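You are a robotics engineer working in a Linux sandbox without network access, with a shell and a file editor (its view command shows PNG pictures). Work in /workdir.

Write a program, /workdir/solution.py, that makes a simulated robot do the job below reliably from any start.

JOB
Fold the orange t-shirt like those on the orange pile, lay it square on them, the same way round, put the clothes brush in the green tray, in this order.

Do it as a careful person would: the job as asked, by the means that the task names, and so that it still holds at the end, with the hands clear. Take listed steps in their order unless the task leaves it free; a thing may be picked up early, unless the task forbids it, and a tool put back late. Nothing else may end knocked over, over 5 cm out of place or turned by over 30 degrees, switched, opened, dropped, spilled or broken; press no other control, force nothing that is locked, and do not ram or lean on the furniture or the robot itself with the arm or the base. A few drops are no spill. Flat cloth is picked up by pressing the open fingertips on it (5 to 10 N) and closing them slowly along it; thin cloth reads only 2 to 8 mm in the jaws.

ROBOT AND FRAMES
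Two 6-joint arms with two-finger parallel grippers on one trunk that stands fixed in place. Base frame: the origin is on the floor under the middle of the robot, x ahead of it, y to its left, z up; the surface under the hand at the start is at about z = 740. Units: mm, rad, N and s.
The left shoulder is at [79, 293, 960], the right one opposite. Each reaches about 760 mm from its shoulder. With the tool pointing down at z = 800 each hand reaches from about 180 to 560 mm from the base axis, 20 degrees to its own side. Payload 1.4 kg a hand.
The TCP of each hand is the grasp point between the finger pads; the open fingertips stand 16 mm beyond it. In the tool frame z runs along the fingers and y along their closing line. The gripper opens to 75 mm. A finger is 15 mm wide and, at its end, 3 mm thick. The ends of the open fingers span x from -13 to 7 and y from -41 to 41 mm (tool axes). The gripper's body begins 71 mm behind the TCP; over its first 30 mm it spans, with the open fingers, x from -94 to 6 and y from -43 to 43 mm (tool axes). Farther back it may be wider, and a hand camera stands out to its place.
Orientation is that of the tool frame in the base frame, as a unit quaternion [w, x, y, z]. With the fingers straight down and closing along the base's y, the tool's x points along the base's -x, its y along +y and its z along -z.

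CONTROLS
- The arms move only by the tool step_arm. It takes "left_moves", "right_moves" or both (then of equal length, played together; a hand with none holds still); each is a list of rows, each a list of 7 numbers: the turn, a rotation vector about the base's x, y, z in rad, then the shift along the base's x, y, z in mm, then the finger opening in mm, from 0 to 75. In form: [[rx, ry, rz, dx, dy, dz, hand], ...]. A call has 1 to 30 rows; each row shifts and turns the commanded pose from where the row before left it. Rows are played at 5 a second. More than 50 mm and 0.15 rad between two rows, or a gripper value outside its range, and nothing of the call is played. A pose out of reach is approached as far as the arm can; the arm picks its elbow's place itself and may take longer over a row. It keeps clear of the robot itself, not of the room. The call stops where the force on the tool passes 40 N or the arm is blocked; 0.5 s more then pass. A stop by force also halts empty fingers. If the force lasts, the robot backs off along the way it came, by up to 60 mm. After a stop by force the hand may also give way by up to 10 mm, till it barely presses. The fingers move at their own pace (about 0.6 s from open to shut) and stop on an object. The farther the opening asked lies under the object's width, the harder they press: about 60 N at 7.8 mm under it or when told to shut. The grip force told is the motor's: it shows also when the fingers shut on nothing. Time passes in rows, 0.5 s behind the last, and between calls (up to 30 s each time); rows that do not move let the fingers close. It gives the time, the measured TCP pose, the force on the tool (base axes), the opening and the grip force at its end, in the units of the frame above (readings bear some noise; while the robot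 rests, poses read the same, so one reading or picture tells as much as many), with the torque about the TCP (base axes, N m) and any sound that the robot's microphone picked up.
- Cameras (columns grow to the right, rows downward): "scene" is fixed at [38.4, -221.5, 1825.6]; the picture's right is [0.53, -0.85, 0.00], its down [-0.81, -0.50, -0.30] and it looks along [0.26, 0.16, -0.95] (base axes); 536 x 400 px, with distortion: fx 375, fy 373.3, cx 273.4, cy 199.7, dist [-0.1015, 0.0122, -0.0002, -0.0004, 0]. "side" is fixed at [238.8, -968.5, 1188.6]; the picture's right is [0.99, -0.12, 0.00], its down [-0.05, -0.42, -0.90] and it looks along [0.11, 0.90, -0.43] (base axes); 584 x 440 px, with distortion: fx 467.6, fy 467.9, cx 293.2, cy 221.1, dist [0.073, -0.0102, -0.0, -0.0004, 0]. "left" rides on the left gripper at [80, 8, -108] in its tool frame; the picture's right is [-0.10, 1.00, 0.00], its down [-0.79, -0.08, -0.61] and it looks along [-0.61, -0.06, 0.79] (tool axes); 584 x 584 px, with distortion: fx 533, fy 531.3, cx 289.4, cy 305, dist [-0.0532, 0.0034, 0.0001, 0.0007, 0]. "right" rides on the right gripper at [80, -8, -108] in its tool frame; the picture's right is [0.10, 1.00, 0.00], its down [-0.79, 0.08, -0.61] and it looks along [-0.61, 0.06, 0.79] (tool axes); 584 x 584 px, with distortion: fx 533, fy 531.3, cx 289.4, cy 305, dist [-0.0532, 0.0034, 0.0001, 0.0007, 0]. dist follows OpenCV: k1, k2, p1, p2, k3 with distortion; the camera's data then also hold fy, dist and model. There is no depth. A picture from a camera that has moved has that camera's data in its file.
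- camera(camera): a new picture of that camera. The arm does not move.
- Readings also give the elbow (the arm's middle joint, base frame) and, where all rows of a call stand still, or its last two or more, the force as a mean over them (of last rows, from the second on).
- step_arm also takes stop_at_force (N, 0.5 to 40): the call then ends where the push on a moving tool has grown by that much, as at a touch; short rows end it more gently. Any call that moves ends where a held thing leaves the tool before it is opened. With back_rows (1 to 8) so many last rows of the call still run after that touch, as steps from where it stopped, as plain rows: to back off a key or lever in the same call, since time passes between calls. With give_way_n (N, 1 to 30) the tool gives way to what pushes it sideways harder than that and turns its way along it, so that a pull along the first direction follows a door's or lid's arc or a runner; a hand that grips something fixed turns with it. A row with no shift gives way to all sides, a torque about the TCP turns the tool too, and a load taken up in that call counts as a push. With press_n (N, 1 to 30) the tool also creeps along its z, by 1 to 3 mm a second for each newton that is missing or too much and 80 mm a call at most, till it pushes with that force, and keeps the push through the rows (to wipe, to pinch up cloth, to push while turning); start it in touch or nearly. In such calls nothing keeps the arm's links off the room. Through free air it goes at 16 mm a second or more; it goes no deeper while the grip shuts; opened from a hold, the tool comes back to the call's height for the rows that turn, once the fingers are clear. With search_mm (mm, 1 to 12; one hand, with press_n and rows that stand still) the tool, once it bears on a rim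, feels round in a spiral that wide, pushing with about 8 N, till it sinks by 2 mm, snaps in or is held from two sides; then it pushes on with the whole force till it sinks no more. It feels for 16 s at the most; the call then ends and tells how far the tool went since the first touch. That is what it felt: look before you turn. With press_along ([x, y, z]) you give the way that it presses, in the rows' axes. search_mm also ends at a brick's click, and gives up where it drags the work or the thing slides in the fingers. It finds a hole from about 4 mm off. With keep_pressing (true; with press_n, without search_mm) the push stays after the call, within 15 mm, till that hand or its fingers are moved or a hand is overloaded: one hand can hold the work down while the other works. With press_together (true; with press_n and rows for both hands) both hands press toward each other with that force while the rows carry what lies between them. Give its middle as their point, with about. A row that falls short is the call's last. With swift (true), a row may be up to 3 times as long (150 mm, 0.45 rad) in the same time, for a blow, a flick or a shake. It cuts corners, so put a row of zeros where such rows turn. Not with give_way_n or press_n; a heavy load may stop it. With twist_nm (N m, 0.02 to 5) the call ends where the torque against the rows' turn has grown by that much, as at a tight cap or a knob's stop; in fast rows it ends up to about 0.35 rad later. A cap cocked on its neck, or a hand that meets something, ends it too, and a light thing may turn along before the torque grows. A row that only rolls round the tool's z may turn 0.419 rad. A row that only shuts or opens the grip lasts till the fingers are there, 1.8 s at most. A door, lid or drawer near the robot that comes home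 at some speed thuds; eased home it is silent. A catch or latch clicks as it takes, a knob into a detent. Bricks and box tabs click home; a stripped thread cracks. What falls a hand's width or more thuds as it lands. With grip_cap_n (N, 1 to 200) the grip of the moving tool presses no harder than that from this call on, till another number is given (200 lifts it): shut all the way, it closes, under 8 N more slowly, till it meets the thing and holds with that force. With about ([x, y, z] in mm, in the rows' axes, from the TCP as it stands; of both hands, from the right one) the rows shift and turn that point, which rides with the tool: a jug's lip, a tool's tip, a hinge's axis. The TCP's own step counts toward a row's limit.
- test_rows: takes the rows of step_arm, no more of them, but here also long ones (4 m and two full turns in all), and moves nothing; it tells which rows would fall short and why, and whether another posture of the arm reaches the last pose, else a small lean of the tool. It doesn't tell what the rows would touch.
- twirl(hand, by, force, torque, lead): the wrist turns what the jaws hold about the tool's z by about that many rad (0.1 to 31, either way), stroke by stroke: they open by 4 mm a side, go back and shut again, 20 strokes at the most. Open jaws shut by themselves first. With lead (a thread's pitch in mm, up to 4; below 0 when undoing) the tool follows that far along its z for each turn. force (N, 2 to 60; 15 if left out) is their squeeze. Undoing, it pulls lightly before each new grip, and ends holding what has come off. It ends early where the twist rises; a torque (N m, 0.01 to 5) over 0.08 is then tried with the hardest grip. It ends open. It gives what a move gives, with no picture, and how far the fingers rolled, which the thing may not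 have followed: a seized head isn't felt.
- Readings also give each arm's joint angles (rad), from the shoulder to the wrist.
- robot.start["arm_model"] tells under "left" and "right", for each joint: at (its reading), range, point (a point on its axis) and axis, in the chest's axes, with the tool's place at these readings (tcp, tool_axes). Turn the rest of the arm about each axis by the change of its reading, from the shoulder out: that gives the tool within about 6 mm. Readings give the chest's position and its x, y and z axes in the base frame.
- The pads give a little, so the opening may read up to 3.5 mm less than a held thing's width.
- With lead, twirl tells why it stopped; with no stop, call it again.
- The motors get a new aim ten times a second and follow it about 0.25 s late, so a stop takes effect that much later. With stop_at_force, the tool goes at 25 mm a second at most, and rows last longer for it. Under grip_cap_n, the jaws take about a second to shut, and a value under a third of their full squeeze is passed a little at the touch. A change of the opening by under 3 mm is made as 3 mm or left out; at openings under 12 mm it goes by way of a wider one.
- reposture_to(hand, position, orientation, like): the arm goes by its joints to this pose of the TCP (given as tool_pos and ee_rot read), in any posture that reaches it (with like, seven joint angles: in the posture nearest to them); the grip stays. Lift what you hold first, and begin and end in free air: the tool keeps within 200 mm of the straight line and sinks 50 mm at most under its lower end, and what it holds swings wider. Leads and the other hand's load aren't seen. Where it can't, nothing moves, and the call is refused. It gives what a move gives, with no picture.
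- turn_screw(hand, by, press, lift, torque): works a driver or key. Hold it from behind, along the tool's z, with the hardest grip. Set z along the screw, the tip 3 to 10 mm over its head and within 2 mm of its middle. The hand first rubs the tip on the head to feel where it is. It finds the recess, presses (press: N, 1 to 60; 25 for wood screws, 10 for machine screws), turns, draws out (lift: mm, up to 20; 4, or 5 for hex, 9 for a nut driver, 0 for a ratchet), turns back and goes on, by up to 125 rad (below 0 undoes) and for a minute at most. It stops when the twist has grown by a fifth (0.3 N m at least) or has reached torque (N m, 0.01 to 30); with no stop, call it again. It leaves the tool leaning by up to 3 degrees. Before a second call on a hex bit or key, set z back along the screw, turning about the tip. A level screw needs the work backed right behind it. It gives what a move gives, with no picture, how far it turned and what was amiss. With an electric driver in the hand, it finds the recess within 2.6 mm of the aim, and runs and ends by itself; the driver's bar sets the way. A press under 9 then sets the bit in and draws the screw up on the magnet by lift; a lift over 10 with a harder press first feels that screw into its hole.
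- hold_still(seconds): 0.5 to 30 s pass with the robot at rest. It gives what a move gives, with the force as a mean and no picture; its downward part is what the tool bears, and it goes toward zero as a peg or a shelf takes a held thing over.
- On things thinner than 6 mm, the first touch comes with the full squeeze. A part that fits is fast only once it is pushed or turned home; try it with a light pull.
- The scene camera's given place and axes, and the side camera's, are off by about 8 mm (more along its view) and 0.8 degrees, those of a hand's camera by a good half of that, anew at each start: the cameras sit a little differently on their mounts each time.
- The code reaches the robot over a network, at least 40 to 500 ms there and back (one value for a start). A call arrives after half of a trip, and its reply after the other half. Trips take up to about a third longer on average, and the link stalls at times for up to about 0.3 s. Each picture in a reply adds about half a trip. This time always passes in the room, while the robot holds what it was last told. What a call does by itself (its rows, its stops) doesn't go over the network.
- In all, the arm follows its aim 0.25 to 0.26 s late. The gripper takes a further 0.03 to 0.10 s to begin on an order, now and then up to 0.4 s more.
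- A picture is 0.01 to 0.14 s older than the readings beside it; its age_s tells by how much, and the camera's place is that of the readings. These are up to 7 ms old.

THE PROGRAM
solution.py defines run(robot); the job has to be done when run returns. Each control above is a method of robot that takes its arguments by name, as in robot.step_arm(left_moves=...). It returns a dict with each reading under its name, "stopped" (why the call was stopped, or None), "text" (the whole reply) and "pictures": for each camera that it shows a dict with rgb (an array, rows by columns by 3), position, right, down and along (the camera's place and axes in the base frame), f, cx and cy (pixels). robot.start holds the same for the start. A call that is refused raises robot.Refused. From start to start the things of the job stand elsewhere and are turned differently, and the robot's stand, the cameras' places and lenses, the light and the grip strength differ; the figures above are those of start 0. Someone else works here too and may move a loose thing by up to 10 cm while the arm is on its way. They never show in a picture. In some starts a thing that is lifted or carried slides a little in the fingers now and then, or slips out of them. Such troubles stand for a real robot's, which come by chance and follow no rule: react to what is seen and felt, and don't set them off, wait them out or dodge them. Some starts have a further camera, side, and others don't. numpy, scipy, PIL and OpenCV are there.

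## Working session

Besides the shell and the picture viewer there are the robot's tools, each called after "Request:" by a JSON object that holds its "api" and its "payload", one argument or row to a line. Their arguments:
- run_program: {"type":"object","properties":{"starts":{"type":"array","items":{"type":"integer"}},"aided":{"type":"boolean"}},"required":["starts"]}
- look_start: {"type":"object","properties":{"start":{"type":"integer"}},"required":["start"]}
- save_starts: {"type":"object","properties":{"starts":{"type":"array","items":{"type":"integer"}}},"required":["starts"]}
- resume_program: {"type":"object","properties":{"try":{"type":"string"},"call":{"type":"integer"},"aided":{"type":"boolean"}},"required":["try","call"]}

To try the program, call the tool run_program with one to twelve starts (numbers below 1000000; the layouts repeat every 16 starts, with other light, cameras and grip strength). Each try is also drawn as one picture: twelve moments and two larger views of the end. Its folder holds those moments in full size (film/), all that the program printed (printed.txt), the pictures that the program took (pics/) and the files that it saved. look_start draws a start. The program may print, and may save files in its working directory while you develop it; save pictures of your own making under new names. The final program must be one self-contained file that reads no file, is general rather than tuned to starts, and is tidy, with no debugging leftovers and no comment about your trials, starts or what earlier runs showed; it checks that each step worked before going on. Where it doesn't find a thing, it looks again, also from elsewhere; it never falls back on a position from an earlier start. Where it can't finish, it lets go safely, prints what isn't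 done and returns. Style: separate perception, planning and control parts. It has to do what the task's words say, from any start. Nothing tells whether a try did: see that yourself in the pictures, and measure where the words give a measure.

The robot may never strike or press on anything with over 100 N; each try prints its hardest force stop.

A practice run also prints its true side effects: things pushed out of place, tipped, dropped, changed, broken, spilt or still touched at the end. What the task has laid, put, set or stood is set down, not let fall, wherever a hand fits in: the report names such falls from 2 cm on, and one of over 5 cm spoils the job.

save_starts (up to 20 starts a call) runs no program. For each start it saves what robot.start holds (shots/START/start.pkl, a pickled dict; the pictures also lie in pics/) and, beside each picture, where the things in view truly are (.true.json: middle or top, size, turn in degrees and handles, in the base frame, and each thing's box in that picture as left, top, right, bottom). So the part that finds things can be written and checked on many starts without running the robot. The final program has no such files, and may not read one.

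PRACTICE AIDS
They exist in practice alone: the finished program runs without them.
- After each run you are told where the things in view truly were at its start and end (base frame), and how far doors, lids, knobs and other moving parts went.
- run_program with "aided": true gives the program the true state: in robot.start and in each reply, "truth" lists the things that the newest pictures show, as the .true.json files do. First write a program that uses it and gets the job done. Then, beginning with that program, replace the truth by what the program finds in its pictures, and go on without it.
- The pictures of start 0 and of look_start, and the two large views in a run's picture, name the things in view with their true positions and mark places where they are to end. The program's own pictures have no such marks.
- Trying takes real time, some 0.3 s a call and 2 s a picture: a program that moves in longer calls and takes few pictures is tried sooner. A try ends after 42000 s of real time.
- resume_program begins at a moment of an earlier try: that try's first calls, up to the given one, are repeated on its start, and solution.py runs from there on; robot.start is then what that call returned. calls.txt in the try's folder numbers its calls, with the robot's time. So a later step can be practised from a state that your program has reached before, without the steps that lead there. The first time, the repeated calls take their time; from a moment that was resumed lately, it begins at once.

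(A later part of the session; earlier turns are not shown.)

```bash
cd /workdir && cat src/2_planning.py src/3_control.py
```

```text
# ---------------------------------------------------------------------------- planning

FINGERS_DOWN = np.diag([-1.0, 1.0, -1.0])
HAND_BALLS = np.array([[80, 0, -108], [-82, 31, -83], [-82, -31, -83], [-6, 31, -83], [-6, -31, -83],
                       [-44, 0, -135], [-44, 0, -175]], float)
HAND_RADII = np.array([35, 15, 15, 15, 15, 38, 42], float)
DECK_CORNER = np.array([155.0, 460.0, 870.0])   # of the platform that carries the arms
CRUISE = TABLE + 125.0
REST_RADIUS = 205.0
MOST_ROLL = rad(67)
PARK_BEARINGS = {"left": (10, 35, -15, -45), "right": (10, 35, 60, 80, -15, -45)}   # degrees outward; a wall is left

# How dearly yaw, lean and roll are given up where a pose is out of reach.
ANY_ATTITUDE = (1.0, 0.3, 0.5)
LEVEL_JAWS = (1.0, 0.3, 3.0)
STEADY_LEAN = (0.4, 1.0, 0.6)

HOLD_SPAN = 50.0        # from the strip's middle line to each hand
TAUT_SPAN = 54.0
HOLD_LEAN = rad(34)
HANG_LEAN = rad(38)
LAY_ROLL = rad(18)
LAY_START = (50.0, 3.0)     # beyond the pile's far edge, and left of its middle
LAY_END = (22.0, 0.0)       # inside its near edge, and left of its middle
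LAY_HEIGHT = 26.0
SLIDE_LAG = rad(6)
STIFF_REACH = 460.0     # farther out, an arm gives way when it presses
NEAREST_SLIDE = DECK_CORNER[0] + 140.0      # nearer, a hand has to lean back and its wrist meets the other arm


@dataclass(frozen=True)
class SideFold:
    line: dict          # left of the shirt's middle line at each hand, as a share of its width
    lifts: dict         # how high each hand lifts that line
    swing: float        # how far inward it is carried
    overrun: float      # how far past its place it is laid back, which pulls the flap straight
    most_left: float    # the share of the shirt's width that may show afterwards


SIDE_FOLDS = (SideFold({"left": -0.2, "right": -0.215}, {"left": 180.0, "right": 180.0}, 150.0, 40.0, 0.92),
              SideFold({"left": 0.255, "right": 0.29}, {"left": 150.0, "right": 160.0}, 150.0, 15.0, 0.78))


@dataclass(frozen=True)
class Hold:
    """Where fingertips press on a garment to slide it; a yaw of None is left to the arm."""
    along: float
    across: float
    pull: float         # how far they draw along it on the way, which keeps it taut
    yaw: float = None
    roll: float = 0.0


@dataclass(frozen=True)
class Pinch:
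    opening: float
    force: float
    thicknesses: tuple  # the least that the fingers must hold at each attempt; the first one is that of all layers
    creep: float = 0.0  # how far that force pushes leaning fingertips ahead


SHIRT_PINCH = Pinch(50.0, 10.0, (2.6, 2.6, 2.1, 2.1, 1.4))
STRIP_PINCH = Pinch(OPEN, 15.0, (5.5, 4.2, 4.2, 2.6, 2.6), 3.0)


@dataclass(frozen=True, eq=False)
class Pose:
    """The fingertips' place; yaw turns the hand, lean tips the fingers forward, roll to the left."""
    tip: np.ndarray
    yaw: float
    lean: float = 0.0
    roll: float = 0.0

    @property
    def attitude(self):
        return np.array([self.yaw, self.lean, self.roll])

    @cached_property
    def axes(self):
        (cy, cl, cr), (sy, sl, sr) = np.cos(self.attitude), np.sin(self.attitude)
        return (np.array([[cy, -sy, 0], [sy, cy, 0], [0, 0, 1]]) @ np.array([[1, 0, 0], [0, cr, -sr], [0, sr, cr]])
                @ np.array([[cl, 0, -sl], [0, 1, 0], [sl, 0, cl]]) @ FINGERS_DOWN)

    @property
    def tcp(self):
        return self.tip - FINGERTIP * self.axes[:, 2]

    @property
    def balls(self):
        return self.tcp + HAND_BALLS @ self.axes.T

    def shifted(self, by):
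        return replace(self, tip=self.tip + by)

    def toward(self, other, share):
        return pose_of(self.tip + (other.tip - self.tip) * share,
                       Rotation.from_rotvec(self.turn_to(other) * share).as_matrix() @ self.axes)

    def turn_to(self, other):
        return Rotation.from_matrix(other.axes @ self.axes.T).as_rotvec()


def pose_of(tip, axes, near_yaw=0.0):
    yaw, roll, back = Rotation.from_matrix(axes @ FINGERS_DOWN).as_euler("ZXY")
    return Pose(tip, near_yaw + wrap(yaw - near_yaw), -back, roll)


class Arm:
    """The geometry of one arm, taken from the robot's arm model."""

    def __init__(self, model, chest):
        points, axes = np.array(model["point"]) + chest, np.array(model["axis"])
        tcp, tool = np.array(model["tcp"]) + chest, np.array(model["tool_axes"])
        wrist = points[5] + axes[5] * ((points[6] - points[5]) @ axes[5])
        self.base = np.array([*points[0, :2], points[1, 2]])
        self.offset, self.upper, self.fore, self.link = np.linalg.norm(
            np.diff([self.base, points[1], points[3], points[4], wrist], axis=0), axis=1)
        self.wrist = tool @ (wrist - tcp)
        joints = [1, 3, 4, 5, 6]
        limits = np.array(model["range"])[joints]
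        self.play = (limits[:, 1] - limits[:, 0]) / 2 - 0.04
        self.middle = limits.mean(1) - np.array(model["at"])[joints] + self.solve(tcp, tool.T)[0]
        self.middle[3:] = 0.0

    def solve(self, tcp, axes):
        """The angles from the shoulder out, the reach to spare, and the joints' places."""
        wrist = tcp + axes @ self.wrist
        bearing = self.bearing(wrist)
        out, sideways = direction(bearing), direction(bearing + math.pi / 2)
        fingers = axes[:, 2]
        lean = math.atan2(fingers @ out, -fingers[2])
        shoulder = self.base + self.offset * out
        forearm_end = wrist - self.link * (math.sin(lean) * out - math.cos(lean) * UP)
        ahead, height = (forearm_end - shoulder) @ out, forearm_end[2] - shoulder[2]
        span, slope = math.hypot(ahead, height), math.atan2(height, ahead)
        upper = slope + corner_angle(self.upper, span, self.fore)
        fore = slope - corner_angle(self.fore, span, self.upper)
        back = -(math.cos(lean) * out + math.sin(lean) * UP)
        angles = np.array([math.pi / 2 - upper, upper - fore, fore + math.pi / 2 - lean,
                           math.asin(max(-1.0, min(1.0, fingers @ sideways))),
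                           math.atan2(-axes[:, 1] @ back, axes[:, 0] @ back)])
        elbow = shoulder + self.upper * (math.cos(upper) * out + math.sin(upper) * UP)
        return angles, self.upper + self.fore - span, np.array([shoulder, elbow, forearm_end, wrist, tcp])

    def bearing(self, point):
        return math.atan2(point[1] - self.base[1], point[0] - self.base[0])

    def reach(self, point):
        return math.dist(point[:2], self.base[:2])

    def margins(self, pose, other=None):
        """The room left, in about mm, to the arm's limits, the table, the robot and the other hand."""
        angles, spare, _ = self.solve(pose.tcp, pose.axes)
        balls = pose.balls
        off_deck = abs(balls) - DECK_CORNER
        rooms = [[spare - 6, 200 * (MOST_ROLL - abs(pose.roll))], 200 * (self.play - abs(angles - self.middle)),
                 balls[:, 2] - HAND_RADII - TABLE + 4,
                 np.linalg.norm((balls - self.base)[:, :2], axis=1) - HAND_RADII - 55,
                 np.linalg.norm(np.maximum(off_deck, 0), axis=1) + np.minimum(off_deck.max(1), 0) - HAND_RADII - 20]
        if other is not None:
            rooms.append((cdist(balls, other.balls) - HAND_RADII).min(1) - HAND_RADII - 6)
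        return np.concatenate(rooms)

    def misfits(self, attitude, wish, weights, other):
        lacking = np.maximum(0, 8 - self.margins(Pose(wish.tip, *attitude), other))
        return np.concatenate([weights * (attitude - wish.attitude), 0.2 * lacking])

    def fit(self, wish, weights=ANY_ATTITUDE, other=None):
        """The pose at the wished place whose attitude is the nearest one that the arm can take."""
        if not self.misfits(wish.attitude, wish, weights, other).any():
            return wish
        bearing = self.bearing(wish.tip)
        guesses = ([np.clip(wish.yaw, bearing - 1.8, bearing + 1.8), wish.lean, wish.roll],
                   [np.clip(wish.yaw, bearing - 0.8, bearing + 0.8), 0.7, 0.0])
        fits = [least_squares(self.misfits, guess, args=(wish, weights, other), max_nfev=30) for guess in guesses]
        return Pose(wish.tip, *min(fits, key=lambda found: found.cost).x)

    def strain(self, wish, weights=ANY_ATTITUDE):
        """How far a wished pose lies from one that the arm can take."""
        return np.linalg.norm(self.misfits(self.fit(wish, weights).attitude, wish, weights, None))


def corner_angle(first, second, opposite):
    return math.acos(max(-1.0, min(1.0, (first ** 2 + second ** 2 - opposite ** 2) / (2 * first * second))))


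def fitted(arms, stage, weights=ANY_ATTITUDE):
    """A stage (a pose for each hand that moves) brought within reach, the hands clear of each other."""
    poses, other = {}, None
    for side, wish in stage.items():
        other = poses[side] = arms[side].fit(wish, weights, other)
    return poses


def shifted(stage, by):
    return {side: pose.shifted(by) for side, pose in stage.items()}


def in_steps(stages, speed):
    """The stages with enough between them that no step is longer than speed."""
    steps = stages[:1]
    for start, goal in zip(stages, stages[1:]):
        count = math.ceil(max(max(np.linalg.norm(goal[side].tip - start[side].tip) / speed,
                                  np.linalg.norm(start[side].turn_to(goal[side])) / 0.12, 1) for side in goal))
        steps += [{side: start[side].toward(goal[side], (i + 1) / count) for side in goal} for i in range(count)]
    return steps


def plan_route(arms, start, goal):
    """Up, across above all things on the table and clear of the shoulders, and down."""
    def waypoint(side, share):
        first, last = start[side], goal[side]
        tip = first.tip + (last.tip - first.tip) * share
        out = (tip - arms[side].base) * [1, 1, 0]
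        return Pose(tip + UP * max(0, CRUISE - tip[2]) + out * max(0, REST_RADIUS / np.linalg.norm(out) - 1),
                    *(first.attitude + (last.attitude - first.attitude) * share))

    stages = [{side: waypoint(side, share) for side in goal} for share in np.linspace(0, 1, 7)]
    return [fitted(arms, stage) for stage in stages + [goal]]


def rest_pose(arms, side, outward=10.0, radius=REST_RADIUS):
    arm, bearing = arms[side], SIGN[side] * rad(outward)
    return arm.fit(Pose(arm.base + radius * direction(bearing), bearing, rad(5)))


def plan_parks(arms, eye, patches):
    """Places to rest the arms, those first that hide the least of some patches from a camera."""
    def hidden(side, pose):
        joints = arms[side].solve(pose.tcp, pose.axes)[2]
        points = np.concatenate([*(np.linspace(a, b, 6) for a, b in zip(joints, joints[1:])), pose.balls])
        scale = (eye[2] - TABLE) / (eye[2] - points[:, 2])
        shadow = eye + (points - eye) * scale[:, None]
        return sum((np.maximum(0, 60 * scale - patch.distance(shadow)) ** 2).sum() for patch in patches)

    ranked = {side: sorted((rest_pose(arms, side, outward) for outward in PARK_BEARINGS[side]),
                           key=partial(hidden, side)) for side in SIDES}
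    elbow_aside = (rest_pose(arms, "left", 35), rest_pose(arms, "right", -70, 400.0))
    return [dict(zip(SIDES, poses)) for poses in (*zip(*ranked.values()), elbow_aside)]


def plan_slide(arms, start, goal, holds):
    """Stages for fingertips that press on a garment, draw it taut and slide it from start to goal.

    It goes to the right only late, when its end has swung past the pile.
    """
    shares, bulge = np.linspace(0, 1, 9), max(10.0, 0.4 * (start.y - goal.y))
    patches = [start.toward(goal, share) for share in shares]
    patches = [replace(patch, y=patch.y + bulge * 6.75 * share * (1 - share) ** 2)
               for patch, share in zip(patches, shares)]
    halfway = patches[len(patches) // 2]
    tautnesses = np.minimum(1, 0.4 * np.sign(shares) + shares)

    def pose(side, hold, patch, tautness):
        easiest = arms[side].bearing(halfway.at(hold.along, hold.across)) - halfway.heading
        yaw, weights = (easiest, ANY_ATTITUDE) if hold.yaw is None else (hold.yaw, LEVEL_JAWS)
        wish = Pose(patch.at(hold.along + hold.pull * tautness, hold.across), patch.heading + yaw, rad(10), hold.roll)
        return arms[side].fit(wish, weights)

    return [{side: pose(side, hold, patch, tautness) for side, hold in holds.items()}
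            for patch, tautness in zip(patches, tautnesses)]


def shirt_holds(shirt):
    return {"left": Hold(-0.33 * shirt.length, -0.36 * shirt.width, -6.5),
            "right": Hold(0.36 * shirt.length, 0.32 * shirt.width, 7.0)}


def strip_holds(strip):
    """The open left hand has a fingertip over each flap, and presses harder on the one that trails."""
    return {"left": Hold(-0.37 * strip.length, 3.0, -18.0, 0.0, rad(-2)), "right": Hold(0.22 * strip.length, 0.0, 9.0)}


def fold_pinches(shirt, line, width):
    """The left hand at the hem and the right one at the shoulder, the jaws closing across a fold line."""
    return {"left": Pose(shirt.at(23 - shirt.length / 2, line["left"] * width), shirt.heading),
            "right": Pose(shirt.at(shirt.length / 2 - 26, line["right"] * width), shirt.heading + math.pi)}


def crosswise_place(arms, shirt):
    """Where to fold the sides: with the near sleeve on the table, as far as the arms reach."""
    def cost(ahead):
        place = replace(shirt, x=shirt.x + ahead, y=shirt.y - 15, heading=-math.pi / 2)
        pinches = fold_pinches(place.moved(across=-SIDE_FOLDS[0].overrun), SIDE_FOLDS[1].line, shirt.width)
        return max(arms[side].strain(pose, LEVEL_JAWS) for side, pose in pinches.items()) + abs(ahead - 30) / 700, place

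    return min(map(cost, range(-45, 31, 15)), key=lambda choice: choice[0])[1]


def plan_side_fold(arms, pinches, outward, fold):
    """Stages that lift a fold line till its flap hangs, and stages that lay it back on the flap."""
    def stage(out, share, gap=0.0):
        return fitted(arms, {side: pose.shifted(outward * out + UP * (fold.lifts[side] * share + gap))
                             for side, pose in pinches.items()})

    lift = [stage(fold.swing * (math.cos(angle) - 1), math.sin(angle)) for angle in np.radians([30, 45, 60, 75, 90])]
    lay = [stage((fold.swing + fold.overrun) * share - fold.swing, 1 - share, 8 * share)
           for share in np.linspace(0, 1, 7)[1:]]
    return lift, lay


def middle_hold(line, span, lean=HOLD_LEAN, roll=0.0):
    """The hands facing each other on the strip's middle line, the jaws closing across that line."""
    return {side: Pose(line.at(0, SIGN[side] * span), line.heading - SIGN[side] * math.pi / 2, lean, SIGN[side] * roll)
            for side in SIDES}


def strip_pinches(strip):
    """The hold on a lying strip, a little toward its hem, so that this ends up hidden under the shoulders."""
    return middle_hold(strip.moved(along=-5.0, z=CLOTH + 5), HOLD_SPAN, roll=rad(-1))


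def lengthwise_place(arms, strip, pile, near_edge):
    """Where to pick the strip up: collar away, clear of the pile, in good reach of both hands."""
    def cost(heading, y):
        x = max(strip.x - 30, max(near_edge - 10, NEAREST_SLIDE) + 0.37 * strip.length)
        place = replace(strip, x=x, y=y, heading=heading)
        likely = place.moved(turn=-SLIDE_LAG)
        hold = middle_hold(likely, HOLD_SPAN)
        strain = 2.5 * max(arms[side].strain(pose, LEVEL_JAWS) for side, pose in hold.items())
        strain += sum(max(0, arms[side].reach(pose.tip) - STIFF_REACH) ** 2 for side, pose in hold.items()) / 200 ** 2
        gap = pile.distance([*np.linspace(*likely.corners()[::2], 12), hold["right"].balls[0]]).min()
        return strain + 0.3 * abs(heading - strip.heading) + abs(y - strip.y) / 1500 + max(0, 50 - gap) / 25, place

    choices = itertools.product(np.radians([-20, -10, 0]), strip.y + np.arange(-75, 31, 15))
    return min(itertools.starmap(cost, choices), key=lambda choice: choice[0])[1]


def hanging_line(strip, pile):
    """Where the strip's middle line has to be for its ends to hang higher than the pile."""
    return replace(strip, z=pile.z + strip.length / 2 + 29)


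def plan_hang(arms, strip, pile):
    """Stages that lift the strip by its middle line; the hands lean further, which keeps the flaps shut."""
    top = hanging_line(strip, pile)
    return [fitted(arms, middle_hold(strip.toward(top, share), TAUT_SPAN, HOLD_LEAN + HANG_LEAN * share), STEADY_LEAN)
            for share in np.linspace(0, 1, 6)[1:]]


def stretch_across(arms, pile):
    """From 0 to 1, how far the left arm has to stretch across: it sags, and the collar hangs to the right."""
    return float(np.clip((arms["left"].base[1] - pile.y - 470) / 190, 0, 1))


def first_aim(arms, pile):
    return np.array([0.0, 2 + 34 * stretch_across(arms, pile), 0.0])


def plan_lay(arms, strip, pile, span, aim):
    """Stages that carry the hanging strip past the pile, that lay it back on it, and that leave it.

    aim moves the collar along and across the pile, and the lower half across it: the upper half follows
    the line through the hands, the lower one their path.
    """
    def stage(line, lean, roll, sag=0.0, spread=0.0):
        hold = middle_hold(line, span + spread, HOLD_LEAN + lean, roll)
        return fitted(arms, {**hold, "left": hold["left"].shifted(UP * (5 + sag))}, STEADY_LEAN)

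    top, turn, sag = hanging_line(strip, pile), aim[1] / 210, 12 * stretch_across(arms, pile)
    leftward = LAY_START[1] - 0.7 * aim[1] + 1.5 * aim[2]
    farthest = pile.moved(pile.length / 2 + LAY_START[0], leftward, turn, z=top.z - 41)
    for short in range(0, 101, 5):
        start = farthest.shifted(-short * direction(arms["left"].bearing(farthest.centre)))
        wish = middle_hold(start, span, HOLD_LEAN + HANG_LEAN, LAY_ROLL)["left"]
        if arms["left"].strain(wish, STEADY_LEAN) < 0.25 + 0.003 * short:
            break
    end = pile.moved(LAY_END[0] + aim[0] - pile.length / 2, LAY_END[1] + 0.3 * aim[1], turn, z=pile.z + LAY_HEIGHT)
    carry = [stage(top.toward(replace(start, z=top.z), share), HANG_LEAN, LAY_ROLL * share, sag * share)
             for share in np.linspace(0, 1, 10)[1:]]
    lay = [stage(start.toward(end, share), HANG_LEAN * min(1, 2.5 - 2.25 * share), LAY_ROLL, sag * (1 - share))
           for share in np.linspace(0, 1, 8)]
    leave = [stage(end.moved(along=-20 * share, z=end.z + 80 * share), 0.0, LAY_ROLL * (1 - share), spread=20 * share)
             for share in (0.3, 1.0)]
    return carry, lay, leave


def plan_transfer(arm, brush, place):
    """The poses at which a hand takes the brush across its middle and sets it down, equally tilted."""
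    def cost(yaws, lean, roll):
        poses = [Pose(patch.centre * [1, 1, 0] + UP * (patch.z + 10), yaw, lean, roll)
                 for patch, yaw in zip((brush, place), yaws)]
        lacking = sum(max(0, 12 - arm.margins(pose.shifted(UP * up)).min()) for pose in poses for up in (0, 70))
        twist = sum(abs(pose.yaw - arm.bearing(pose.tip)) for pose in poses)
        return lacking + abs(lean) + 3 * abs(roll) + 0.05 * twist, poses

    def yaws_at(patch):
        yaws = wrap(patch.heading, math.pi) + np.array([-math.pi, 0, math.pi])
        return yaws[abs(yaws - arm.bearing(patch.centre)) < 2.1]

    choices = itertools.product(itertools.product(yaws_at(brush), yaws_at(place)),
                                np.radians(range(0, 46, 5)), np.radians([0, -12, 12]))
    return min(itertools.starmap(cost, choices), key=lambda choice: choice[0])[1]


def moved_with(pose, before, after):
    """A pose at the middle of a patch, after that has been moved."""
    turn = wrap(after.heading - before.heading, math.pi)
    return replace(pose.shifted(after.centre - before.centre), yaw=pose.yaw + turn)
# ---------------------------------------------------------------------------- control

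MOST_ROWS = 30
PRESS_DOWN = {"press_along": [0, 0, -1]}
TILT_PER_DRIFT = rad(0.25)      # in a pinch the lower fingertip sticks and draws the hand its way
MOST_TILT = rad(6)


class Rig:
    """Moves the hands through stages and keeps the latest readings."""

    def __init__(self, robot):
        self.robot = robot
        self.reading = robot.start
        chest = np.array(robot.start["chest position"], float)
        self.arms = {side: Arm(robot.start["arm_model"][side], chest) for side in SIDES}
        self.opening = dict.fromkeys(SIDES, OPEN)
        self.bias = dict.fromkeys(SIDES, np.zeros(3))       # corrects a hand's readings
        self.mount = dict.fromkeys(SIDES, np.zeros(3))      # corrects its camera's place, in tool axes
        self.tilt = dict.fromkeys(SIDES, 0.0)               # the roll at which its fingertips are truly level

    def correct(self, side, bias):
        self.arms[side].base += bias - self.bias[side]
        self.bias[side] = bias

    def pose(self, side):
        w, x, y, z = self.reading[f"{side}_ee_rot"]
        axes = Rotation.from_quat([x, y, z, w]).as_matrix()
        tip = np.array(self.reading[f"{side}_tool_pos"]) + FINGERTIP * axes[:, 2] + self.bias[side]
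        return pose_of(tip, axes, self.arms[side].bearing(tip))

    def stage(self, sides=SIDES):
        return {side: self.pose(side) for side in sides}

    def levelled(self, stage):
        stage = {side: replace(pose, roll=pose.roll + self.tilt[side]) for side, pose in stage.items()}
        return fitted(self.arms, stage, LEVEL_JAWS)

    def span(self):
        return np.linalg.norm(self.pose("left").tip - self.pose("right").tip) / 2

    def width(self, side):
        return self.reading[f"{side}_width"]

    def off(self, stage):
        return max(np.linalg.norm(self.pose(side).tip - pose.tip) for side, pose in stage.items())

    def picture(self, camera):
        return self.robot.camera(camera=camera)["pictures"][camera]

    def hand_view(self, side, find_mount=False):
        picture, pose = self.picture(side), self.pose(side)
        mount = mount_error(picture, pose.tcp - self.bias[side], pose.axes) if find_mount else None
        if mount is not None:
            self.mount[side] = mount
        return View(picture, self.bias[side] + pose.axes @ self.mount[side])

    def play(self, rows, **options):
        moves = {f"{side}_moves": np.array(rows[side], float).tolist() for side in rows}
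        self.reading = self.robot.step_arm(**moves, **options)
        return self.reading["stopped"]

    def grip(self, openings, rows=2, **options):
        self.opening.update(openings)
        return self.play({side: [[0] * 6 + [opening]] * rows for side, opening in openings.items()}, **options)

    def follow(self, stages, speed=40.0, pause=0, **options):
        """Move through the stages, going on from where a call fell short; gives the reason of a stop."""
        sides = list(stages[0])
        steps = in_steps([self.stage(sides), *stages], speed) + stages[-1:] * pause
        setbacks = 0
        while len(steps) > 1:
            part, steps = steps[:MOST_ROWS + 1], steps[min(MOST_ROWS, len(steps) - 1):]
            rows = {side: [[*a[side].turn_to(b[side]), *(b[side].tcp - a[side].tcp), self.opening[side]]
                           for a, b in zip(part, part[1:])] for side in sides}
            if self.play(rows, **options):
                return self.reading["stopped"]
            if self.off(part[-1]) > 40:
                setbacks += 1
                if setbacks > 4:
                    raise Trouble("an arm cannot go where it is needed")
                reached = min(range(len(part)), key=lambda i: self.off(part[i]))
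                steps = in_steps([self.stage(sides), *part[reached + 1 + setbacks:-1], *steps], speed)
        return None

    def move(self, stages, speed=40.0, pause=0, **options):
        stopped = self.follow(stages, speed, pause, **options)
        if stopped:
            raise Trouble(stopped)

    def travel(self, goal, openings=None, speed=42.0):
        self.opening.update(openings or {})
        self.move(plan_route(self.arms, self.stage(goal), goal), speed)

    def rise(self, sides, height=70.0):
        here = self.stage(sides)
        self.move([fitted(self.arms, shifted(here, UP * height * share)) for share in (0.35, 1.0)], 25.0)

    def lower(self, sides):
        """Go down till the hands meet something or nearly reach the table."""
        goal = {side: pose.shifted(UP * (TABLE + 12 - pose.tip[2])) for side, pose in self.stage(sides).items()}
        self.follow([fitted(self.arms, goal)], 8.0, stop_at_force=18)

    def press(self, sides, force):
        """Sink till the hands rest on something with that force."""
        for rows in (7, 3, 3, 5, 5):
            before = self.stage(sides)
            self.grip({side: self.opening[side] for side in sides}, rows, press_n=force, **PRESS_DOWN)
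            if all(before[side].tip[2] - self.pose(side).tip[2] < 1.5 for side in sides):
                return

    def unload(self, sides):
        """Go straight up a little, so that arms bent by pressing spring back."""
        self.follow([shifted(self.stage(sides), UP * 26)], 13.0)

    def slide(self, stages, force):
        """Press the fingertips on cloth and draw it through the stages."""
        stages = [self.levelled(stage) for stage in stages]
        self.move([shifted(stages[0], UP * 6)])
        self.press(SIDES, force)
        sunk = {side: UP * (self.pose(side).tip[2] - stages[0][side].tip[2]) for side in SIDES}
        stages = [{side: pose.shifted(sunk[side]) for side, pose in stage.items()} for stage in stages[1:]]
        self.move(stages, 12.0, 2, press_n=force, **PRESS_DOWN)
        self.rise(SIDES)

    def smooth_out(self, sides, opening):
        """Undo a pinch: open the fingers along the cloth and leave it."""
        self.grip(dict.fromkeys(sides, opening), 6, press_n=6, **PRESS_DOWN)
        self.unload(sides)

    def pinch(self, stage, force, creep=0.0):
        """Press the open fingertips on cloth and close them along it; pressing pushes them ahead by creep."""
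        self.move([shifted(stage, UP * 5)])
        opening = max(self.opening[side] for side in stage)
        widths, start = [opening, *np.arange(opening, 0, -5), 0, 0, 0], self.stage(stage)
        self.opening.update({side: 0.0 for side in stage})
        for _ in range(4):
            rows = {}
            for side, pose in start.items():
                back = (pose.tip - self.pose(side).tip) * [1, 1, 0] - creep * direction(pose.yaw)
                rows[side] = [[0, 0, 0, *(back / 3 * (0 < i <= 3)), width] for i, width in enumerate(widths)]
            if not self.play(rows, press_n=force, **PRESS_DOWN):
                break
            widths = [width for width in widths if width < max(map(self.width, stage))] + [0]
        for side, pose in start.items():
            drift = (self.pose(side).tip - pose.tip) @ direction(pose.yaw + math.pi / 2)
            self.tilt[side] = np.clip(self.tilt[side] + TILT_PER_DRIFT * drift, -MOST_TILT, MOST_TILT)
```

```bash
cd /workdir && cat src/4_job.py
```

```text
# ---------------------------------------------------------------------------- the job

SHUT = 0.7              # fingers that close farther than this are empty
WAD = 16.0              # fingers that stay wider than this have jammed
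LAY_PLAY = 15.0         # how far the collar or the lower half may lie off
MOST_LAYS = 3           # every new one loosens the flaps a little
MOST_AIM = np.array([20.0, 50.0, 30.0])
MOST_OVERHANG = 50.0    # as seen at a slant, which adds the height of the pile


class Job:
    def __init__(self, robot):
        self.rig = Rig(robot)
        self.arms = self.rig.arms
        self.scene = robot.start["pictures"]["scene"]
        self.middle_shift = np.zeros(3)     # corrections of the scene camera's place,
        self.pile_shift = np.zeros(3)       # as found at the shirt and at the pile
        self.flat = self.pile = None

    # ---- looking

    def views(self, patches, shift):
        """Views of some patches: by the scene camera with the arms out of its way, then by the hands."""
        for park in plan_parks(self.arms, np.array(self.scene["position"]), patches):
            if self.rig.off(park) > 20:
                self.rig.travel(park)
            self.scene = self.rig.picture("scene")
            yield View(self.scene, shift)
        for outward in (-45, -15, 15):
            self.rig.travel({side: rest_pose(self.arms, side, outward).shifted(UP * 100) for side in SIDES})
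            for side in SIDES:
                yield self.rig.hand_view(side)

    def find(self, name, finder, patches, shift):
        for view in self.views(patches, shift):
            found = finder(view)
            if found is not None:
                return found
        raise Trouble(f"the {name} is not to be seen")

    def disturbed(self, colour, *patches):
        """Whether something of a colour near some patches has left its place since the last look."""
        before, now = View(self.scene), View(self.rig.picture("scene"))
        return any(has_moved(before, now, around(patch, 130), colour) for patch in patches)

    def touch_print(self, side, garment, yaw, shift):
        """Rest the open fingers on a garment's print; gives that spot and the scene camera's correction there."""
        pose = self.arms[side].fit(Pose(find_print(View(self.scene, shift), garment), yaw, rad(5)), (0.3, 0.5, 3.0))
        self.rig.travel({side: pose.shifted(UP * 14)}, {side: OPEN})
        self.rig.press([side], 5)
        close, spot = self.rig.hand_view(side, find_mount=True), self.rig.pose(side).tip
        self.rig.rise([side])
        error = scene_error(View(self.scene, shift), close, spot, CLOTH if spot[2] < TABLE + 20 else spot[2] - 3)
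        return spot, shift if error is None else shift + error

    def find_garment(self, guess, align=square_up):
        def finder(view):
            points = garment_points(view, guess, self.pile)
            return None if points is None else align(points, guess)

        return self.find("shirt", finder, [around(guess, 40), self.pile], self.middle_shift)

    def find_pile(self, garment):
        def finder(view):
            pile = find_pile(view, self.pile)
            whole = pile and pile.length > 0.43 * self.flat.length and pile.width > 0.5 * self.flat.width
            return pile if whole else None

        return self.find("pile", finder, [around(garment, 40), around(self.pile, 20)], self.pile_shift)

    def survey(self):
        """Find the shirt and the pile; a touch tells the pile's height and the scene camera's error."""
        found = [FIRST_LOOK]
        for _ in range(2):
            found = self.find("shirt with its pile", find_garments, found, self.middle_shift)
        self.flat, self.pile = found[0], replace(found[1], z=TABLE + 40)
        pile = self.find_pile(self.flat)
        spot, self.pile_shift = self.touch_print("right", pile, pile.heading, self.pile_shift)
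        self.middle_shift = self.pile_shift
        self.flat = self.flat.shifted(self.middle_shift)
        self.pile = replace(pile, z=spot[2] - 3).shifted(self.pile_shift)

    def match_hands(self, shirt):
        """Let both hands touch the shirt's print, and bring their readings and the scene camera together."""
        shifts = {}
        for side, wish in fold_pinches(shirt, SIDE_FOLDS[0].line, shirt.width).items():
            _, shifts[side] = self.touch_print(side, shirt, wish.yaw, self.middle_shift)
            self.rig.travel({side: rest_pose(self.arms, side)})
        shift = sum(shifts.values()) / 2
        for side in SIDES:
            self.rig.correct(side, shift - shifts[side])
        self.pile_shift = self.pile_shift + self.rig.bias["right"]
        shirt, self.middle_shift = shirt.shifted(shift - self.middle_shift), shift
        return shirt

    # ---- the shirt

    def approach(self, garment, stage_for, openings, align=square_up):
        """Bring the hands over a garment, anew if it or the pile is moved meanwhile; gives where it lies."""
        for attempt in range(3):
            if attempt:
                self.pile = self.find_pile(garment)
                garment = self.find_garment(garment, align)
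            self.rig.travel(shifted(stage_for(garment), UP * 30), openings)
            if not self.disturbed(Plan.orange, garment, self.pile):
                break
        return garment

    def slide(self, garment, goal, holds_on, openings, align=square_up):
        """Slide a garment over the table till it lies near enough at goal."""
        for _ in range(3):
            garment = self.approach(garment, lambda it: plan_slide(self.arms, it, goal, holds_on(it))[0], openings)
            self.rig.slide(plan_slide(self.arms, garment, goal, holds_on(garment)), 4)
            garment = self.find_garment(goal, align)
            turn, shift = wrap(garment.heading - goal.heading), garment.centre - goal.centre
            if abs(turn) < rad(12) and np.linalg.norm(shift) < 45:
                return garment
        raise Trouble("the shirt does not slide into place")

    def take(self, garment, stage_for, pinch, align=square_up):
        """Pinch all layers of a garment with both hands and lift them a little; gives where it lay and the pinches."""
        openings = dict.fromkeys(SIDES, pinch.opening)
        garment = self.approach(garment, lambda it: self.rig.levelled(stage_for(it)), openings, align)
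        stage, pinches, empty = stage_for(garment), {}, SIDES
        for attempt, thickness in enumerate(pinch.thicknesses):
            poses = {side: pose for side, pose in self.rig.levelled(stage).items() if side in empty}
            self.rig.pinch(poses, pinch.force + attempt, pinch.creep)
            for side, pose in poses.items():
                pinches[side] = pose.shifted(UP * (self.rig.pose(side).tip[2] - pose.tip[2]))
            empty = [side for side in empty if not thickness <= self.rig.width(side) < WAD]
            wider = min(OPEN, pinch.opening + 7.0 * (attempt + 1))
            if empty:
                self.rig.smooth_out(empty, wider)
            else:
                self.rig.unload(SIDES)
                empty = [side for side in SIDES if self.rig.width(side) < SHUT]
                if not empty:
                    return garment, pinches
                self.rig.grip(dict.fromkeys(empty, wider), 4)
            for side in empty:
                stage[side] = stage[side].shifted(-0.04 * garment.local(stage[side].tip)[0] * garment.along)
        raise Trouble("the fingers get no hold of the shirt")

    def haul(self, stages, speed, pause=0):
        """Move the cloth that both hands hold, going on once after a stop if they still hold it."""
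        for _ in range(2):
            stopped = self.rig.follow(stages, speed, pause)
            if min(map(self.rig.width, SIDES)) < SHUT:
                raise Trouble("the shirt has slipped out of the fingers")
            if not stopped:
                return
            stages = stages[np.argmin([self.rig.off(stage) for stage in stages]):]

    def fold_under(self, shirt, fold, align):
        """Fold one side of the shirt under; gives where the flat shirt would lie, and what is left of it."""
        line, sign = partial(fold_pinches, line=fold.line, width=self.flat.width), np.sign(fold.line["left"])
        shirt, pinches = self.take(shirt, line, SHIRT_PINCH, align)
        lift, lay = plan_side_fold(self.arms, pinches, sign * shirt.across, fold)
        self.haul(lift, 30.0, 2)
        self.haul(lay, 16.0)
        self.rig.grip(dict.fromkeys(SIDES, 30.0))
        self.rig.rise(SIDES)
        shirt = shirt.moved(across=sign * fold.overrun)
        folded = self.find_garment(shirt)
        if folded.width > fold.most_left * self.flat.width or folded.length < 0.8 * self.flat.length:
            raise Trouble("a side of the shirt is not folded under")
        return shirt, folded

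    def fold_sides(self, shirt):
        """Fold the near and the far side under; gives the strip."""
        shirt, _ = self.fold_under(shirt, SIDE_FOLDS[0], square_up)
        return self.fold_under(self.find_garment(shirt, align_to_side), SIDE_FOLDS[1], align_to_side)[1]

    def lay_on_pile(self, strip):
        """Lift the strip by its middle line and lay it on the pile, anew till the collars lie on each other."""
        self.pile = self.find_pile(strip)
        strip, _ = self.take(strip, strip_pinches, STRIP_PINCH, align_to_waist)
        bare, aim, lay = View(self.scene, self.pile_shift), first_aim(self.arms, self.pile), None
        self.haul(plan_hang(self.arms, strip, self.pile), 25.0)
        span = min(self.rig.span(), TAUT_SPAN)
        for _ in range(MOST_LAYS):
            back = lay and [shifted(stage, UP * 25) for stage in reversed(lay)]
            carry, lay, leave = plan_lay(self.arms, strip, self.pile, span, aim)
            self.haul(back + carry[-1:] if back else carry, 23.0, 3)
            self.haul(lay, 14.0)
            errors = lay_errors(bare, View(self.rig.picture("scene"), self.pile_shift), self.pile)
            if abs(errors).max() <= LAY_PLAY:
                break
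            aim = np.clip(aim - errors, -MOST_AIM, MOST_AIM)
        self.rig.grip(dict.fromkeys(SIDES, 30.0))
        self.rig.move(leave, 20.0)
        if self.find("pile", partial(overhang, pile=self.pile), [self.pile], self.pile_shift) > MOST_OVERHANG:
            raise Trouble("the shirt does not lie square on the pile")

    def stack_shirt(self):
        self.survey()
        goal = crosswise_place(self.arms, self.flat)
        shirt = self.slide(self.flat, goal, shirt_holds, dict.fromkeys(SIDES, 0.0))
        strip = self.fold_sides(self.match_hands(shirt))
        goal = lengthwise_place(self.arms, strip, self.pile, self.flat.corners()[:, 0].min())
        self.lay_on_pile(self.slide(strip, goal, strip_holds, {"left": OPEN, "right": 0.0}, align_to_waist))

    # ---- the brush

    def table(self, level):
        """The region round the shirt's first place in which the other things lie."""
        return replace(WORKSPACE, y=self.flat.y - 50, width=1360.0, z=level)

    def find_brush(self, expected):
        """The brush's back; it lies higher if the brush has fallen on the pile."""
        def finder(view):
            brush = find_brush(view, self.table(TABLE + BRUSH_HEIGHT))
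            if brush is not None and self.pile.holds(brush.centre):
                return find_brush(view, around(brush, 130, z=self.pile.z + PACKET + BRUSH_HEIGHT))
            return brush

        return self.find("brush", finder, [expected], self.middle_shift)

    def find_tray(self, *patches):
        tray = self.find("tray", partial(find_tray, region=self.table(TRAY_RIM)), patches, self.pile_shift)
        return replace(tray, z=TRAY_FLOOR)

    def take_brush(self, side, brush, place):
        """Take the brush across its middle; gives the pose that sets it down at place, or None."""
        def transfer():
            return plan_transfer(self.arms[side], replace(brush, z=brush.z - BRUSH_HEIGHT), place)

        for _ in range(3):
            pick, _ = transfer()
            self.rig.travel({side: pick.shifted(UP * 65 - 55 * direction(pick.yaw))}, {side: OPEN})
            brush, before = find_brush(self.rig.hand_view(side), around(brush, 130)), brush
            if brush is None:
                return None
            along, across = brush.local(before.centre)
            if abs(along) < 38 and abs(across) < 18:
                brush = brush.moved(along=0.7 * along)      # the slanting hand camera tells distance poorly
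                break
        pick, drop = transfer()
        self.rig.move([{side: pick.shifted(UP * 35)}])
        if not self.rig.follow([{side: pick}], 8.0, stop_at_force=18):
            self.rig.grip({side: 0.0}, 4, grip_cap_n=35)
        if 20 < self.rig.width(side) < 55:
            return drop
        self.rig.grip({side: OPEN})
        self.rig.rise([side])
        return None

    def carry_brush(self, side, brush, place, in_tray):
        """Take the brush, carry it to place and set it down, unless it slips out on the way."""
        drop = self.take_brush(side, brush, place)
        if drop is None:
            return
        held = self.rig.width(side)
        for attempt in range(3):
            if attempt:
                place, before = self.find_tray(around(place, 100)), place
                drop = self.arms[side].fit(moved_with(drop, before, place), LEVEL_JAWS)
            self.rig.follow(plan_route(self.arms, self.rig.stage([side]), {side: drop.shifted(UP * 40)}), 30.0)
            if not (in_tray and self.rig.width(side) > held / 2 and self.disturbed(Plan.greenish, place)):
                break
        if self.rig.width(side) > held / 2:
            if in_tray:
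                drop = drop.shifted(place.across * tray_offset(self.rig.hand_view(side), place))
            self.rig.follow([{side: drop.shifted(UP * height)} for height in (35, 5)], 8.0, stop_at_force=18)
            self.rig.press([side], 3)
            self.rig.grip({side: held + 14})
        self.rig.rise([side])

    def stow_brush(self):
        """The left hand brings the brush into the right hand's reach, and that puts it in the tray."""
        near_edge = self.flat.corners()[:, 0].min()
        relay = Patch(max(near_edge + 70, 330), max(0.0, self.pile.y + 220), 0.0, 120.0, 40.0, TABLE)
        expected = Patch(self.flat.x - 100, self.flat.y + 330, 0.0, 300.0, 250.0)
        for _ in range(10):
            brush = self.find_brush(expected)
            if brush.y > relay.y + 60:
                self.carry_brush("left", brush, relay, in_tray=False)
                expected = relay
                continue
            tray = self.find_tray(expected, self.pile.moved(across=-170))
            if tray.holds(brush.corners(), 6).all():
                return
            self.carry_brush("right", brush, tray, in_tray=True)
            expected = tray
        raise Trouble("the brush does not get into the tray")

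    def let_go(self):
        """Set down what the hands hold, open them and draw them back."""
        holding = [side for side in SIDES if self.rig.opening[side] == 0 and self.rig.width(side) > SHUT]
        with contextlib.suppress(Trouble, self.rig.robot.Refused):
            if holding:
                self.rig.lower(holding)
        with contextlib.suppress(Trouble, self.rig.robot.Refused):
            self.rig.grip(dict.fromkeys(SIDES, OPEN))
            self.rig.travel({side: rest_pose(self.arms, side) for side in SIDES})


def run(robot):
    job = Job(robot)
    steps = {"folding the shirt onto the pile": job.stack_shirt, "putting the brush in the tray": job.stow_brush}
    try:
        for name in list(steps):
            steps[name]()
            del steps[name]
    except Exception as trouble:      # whatever it is, the hands must let go safely
        print(f"Not done: {'; '.join(steps)} ({trouble}).")
        job.let_go()
```

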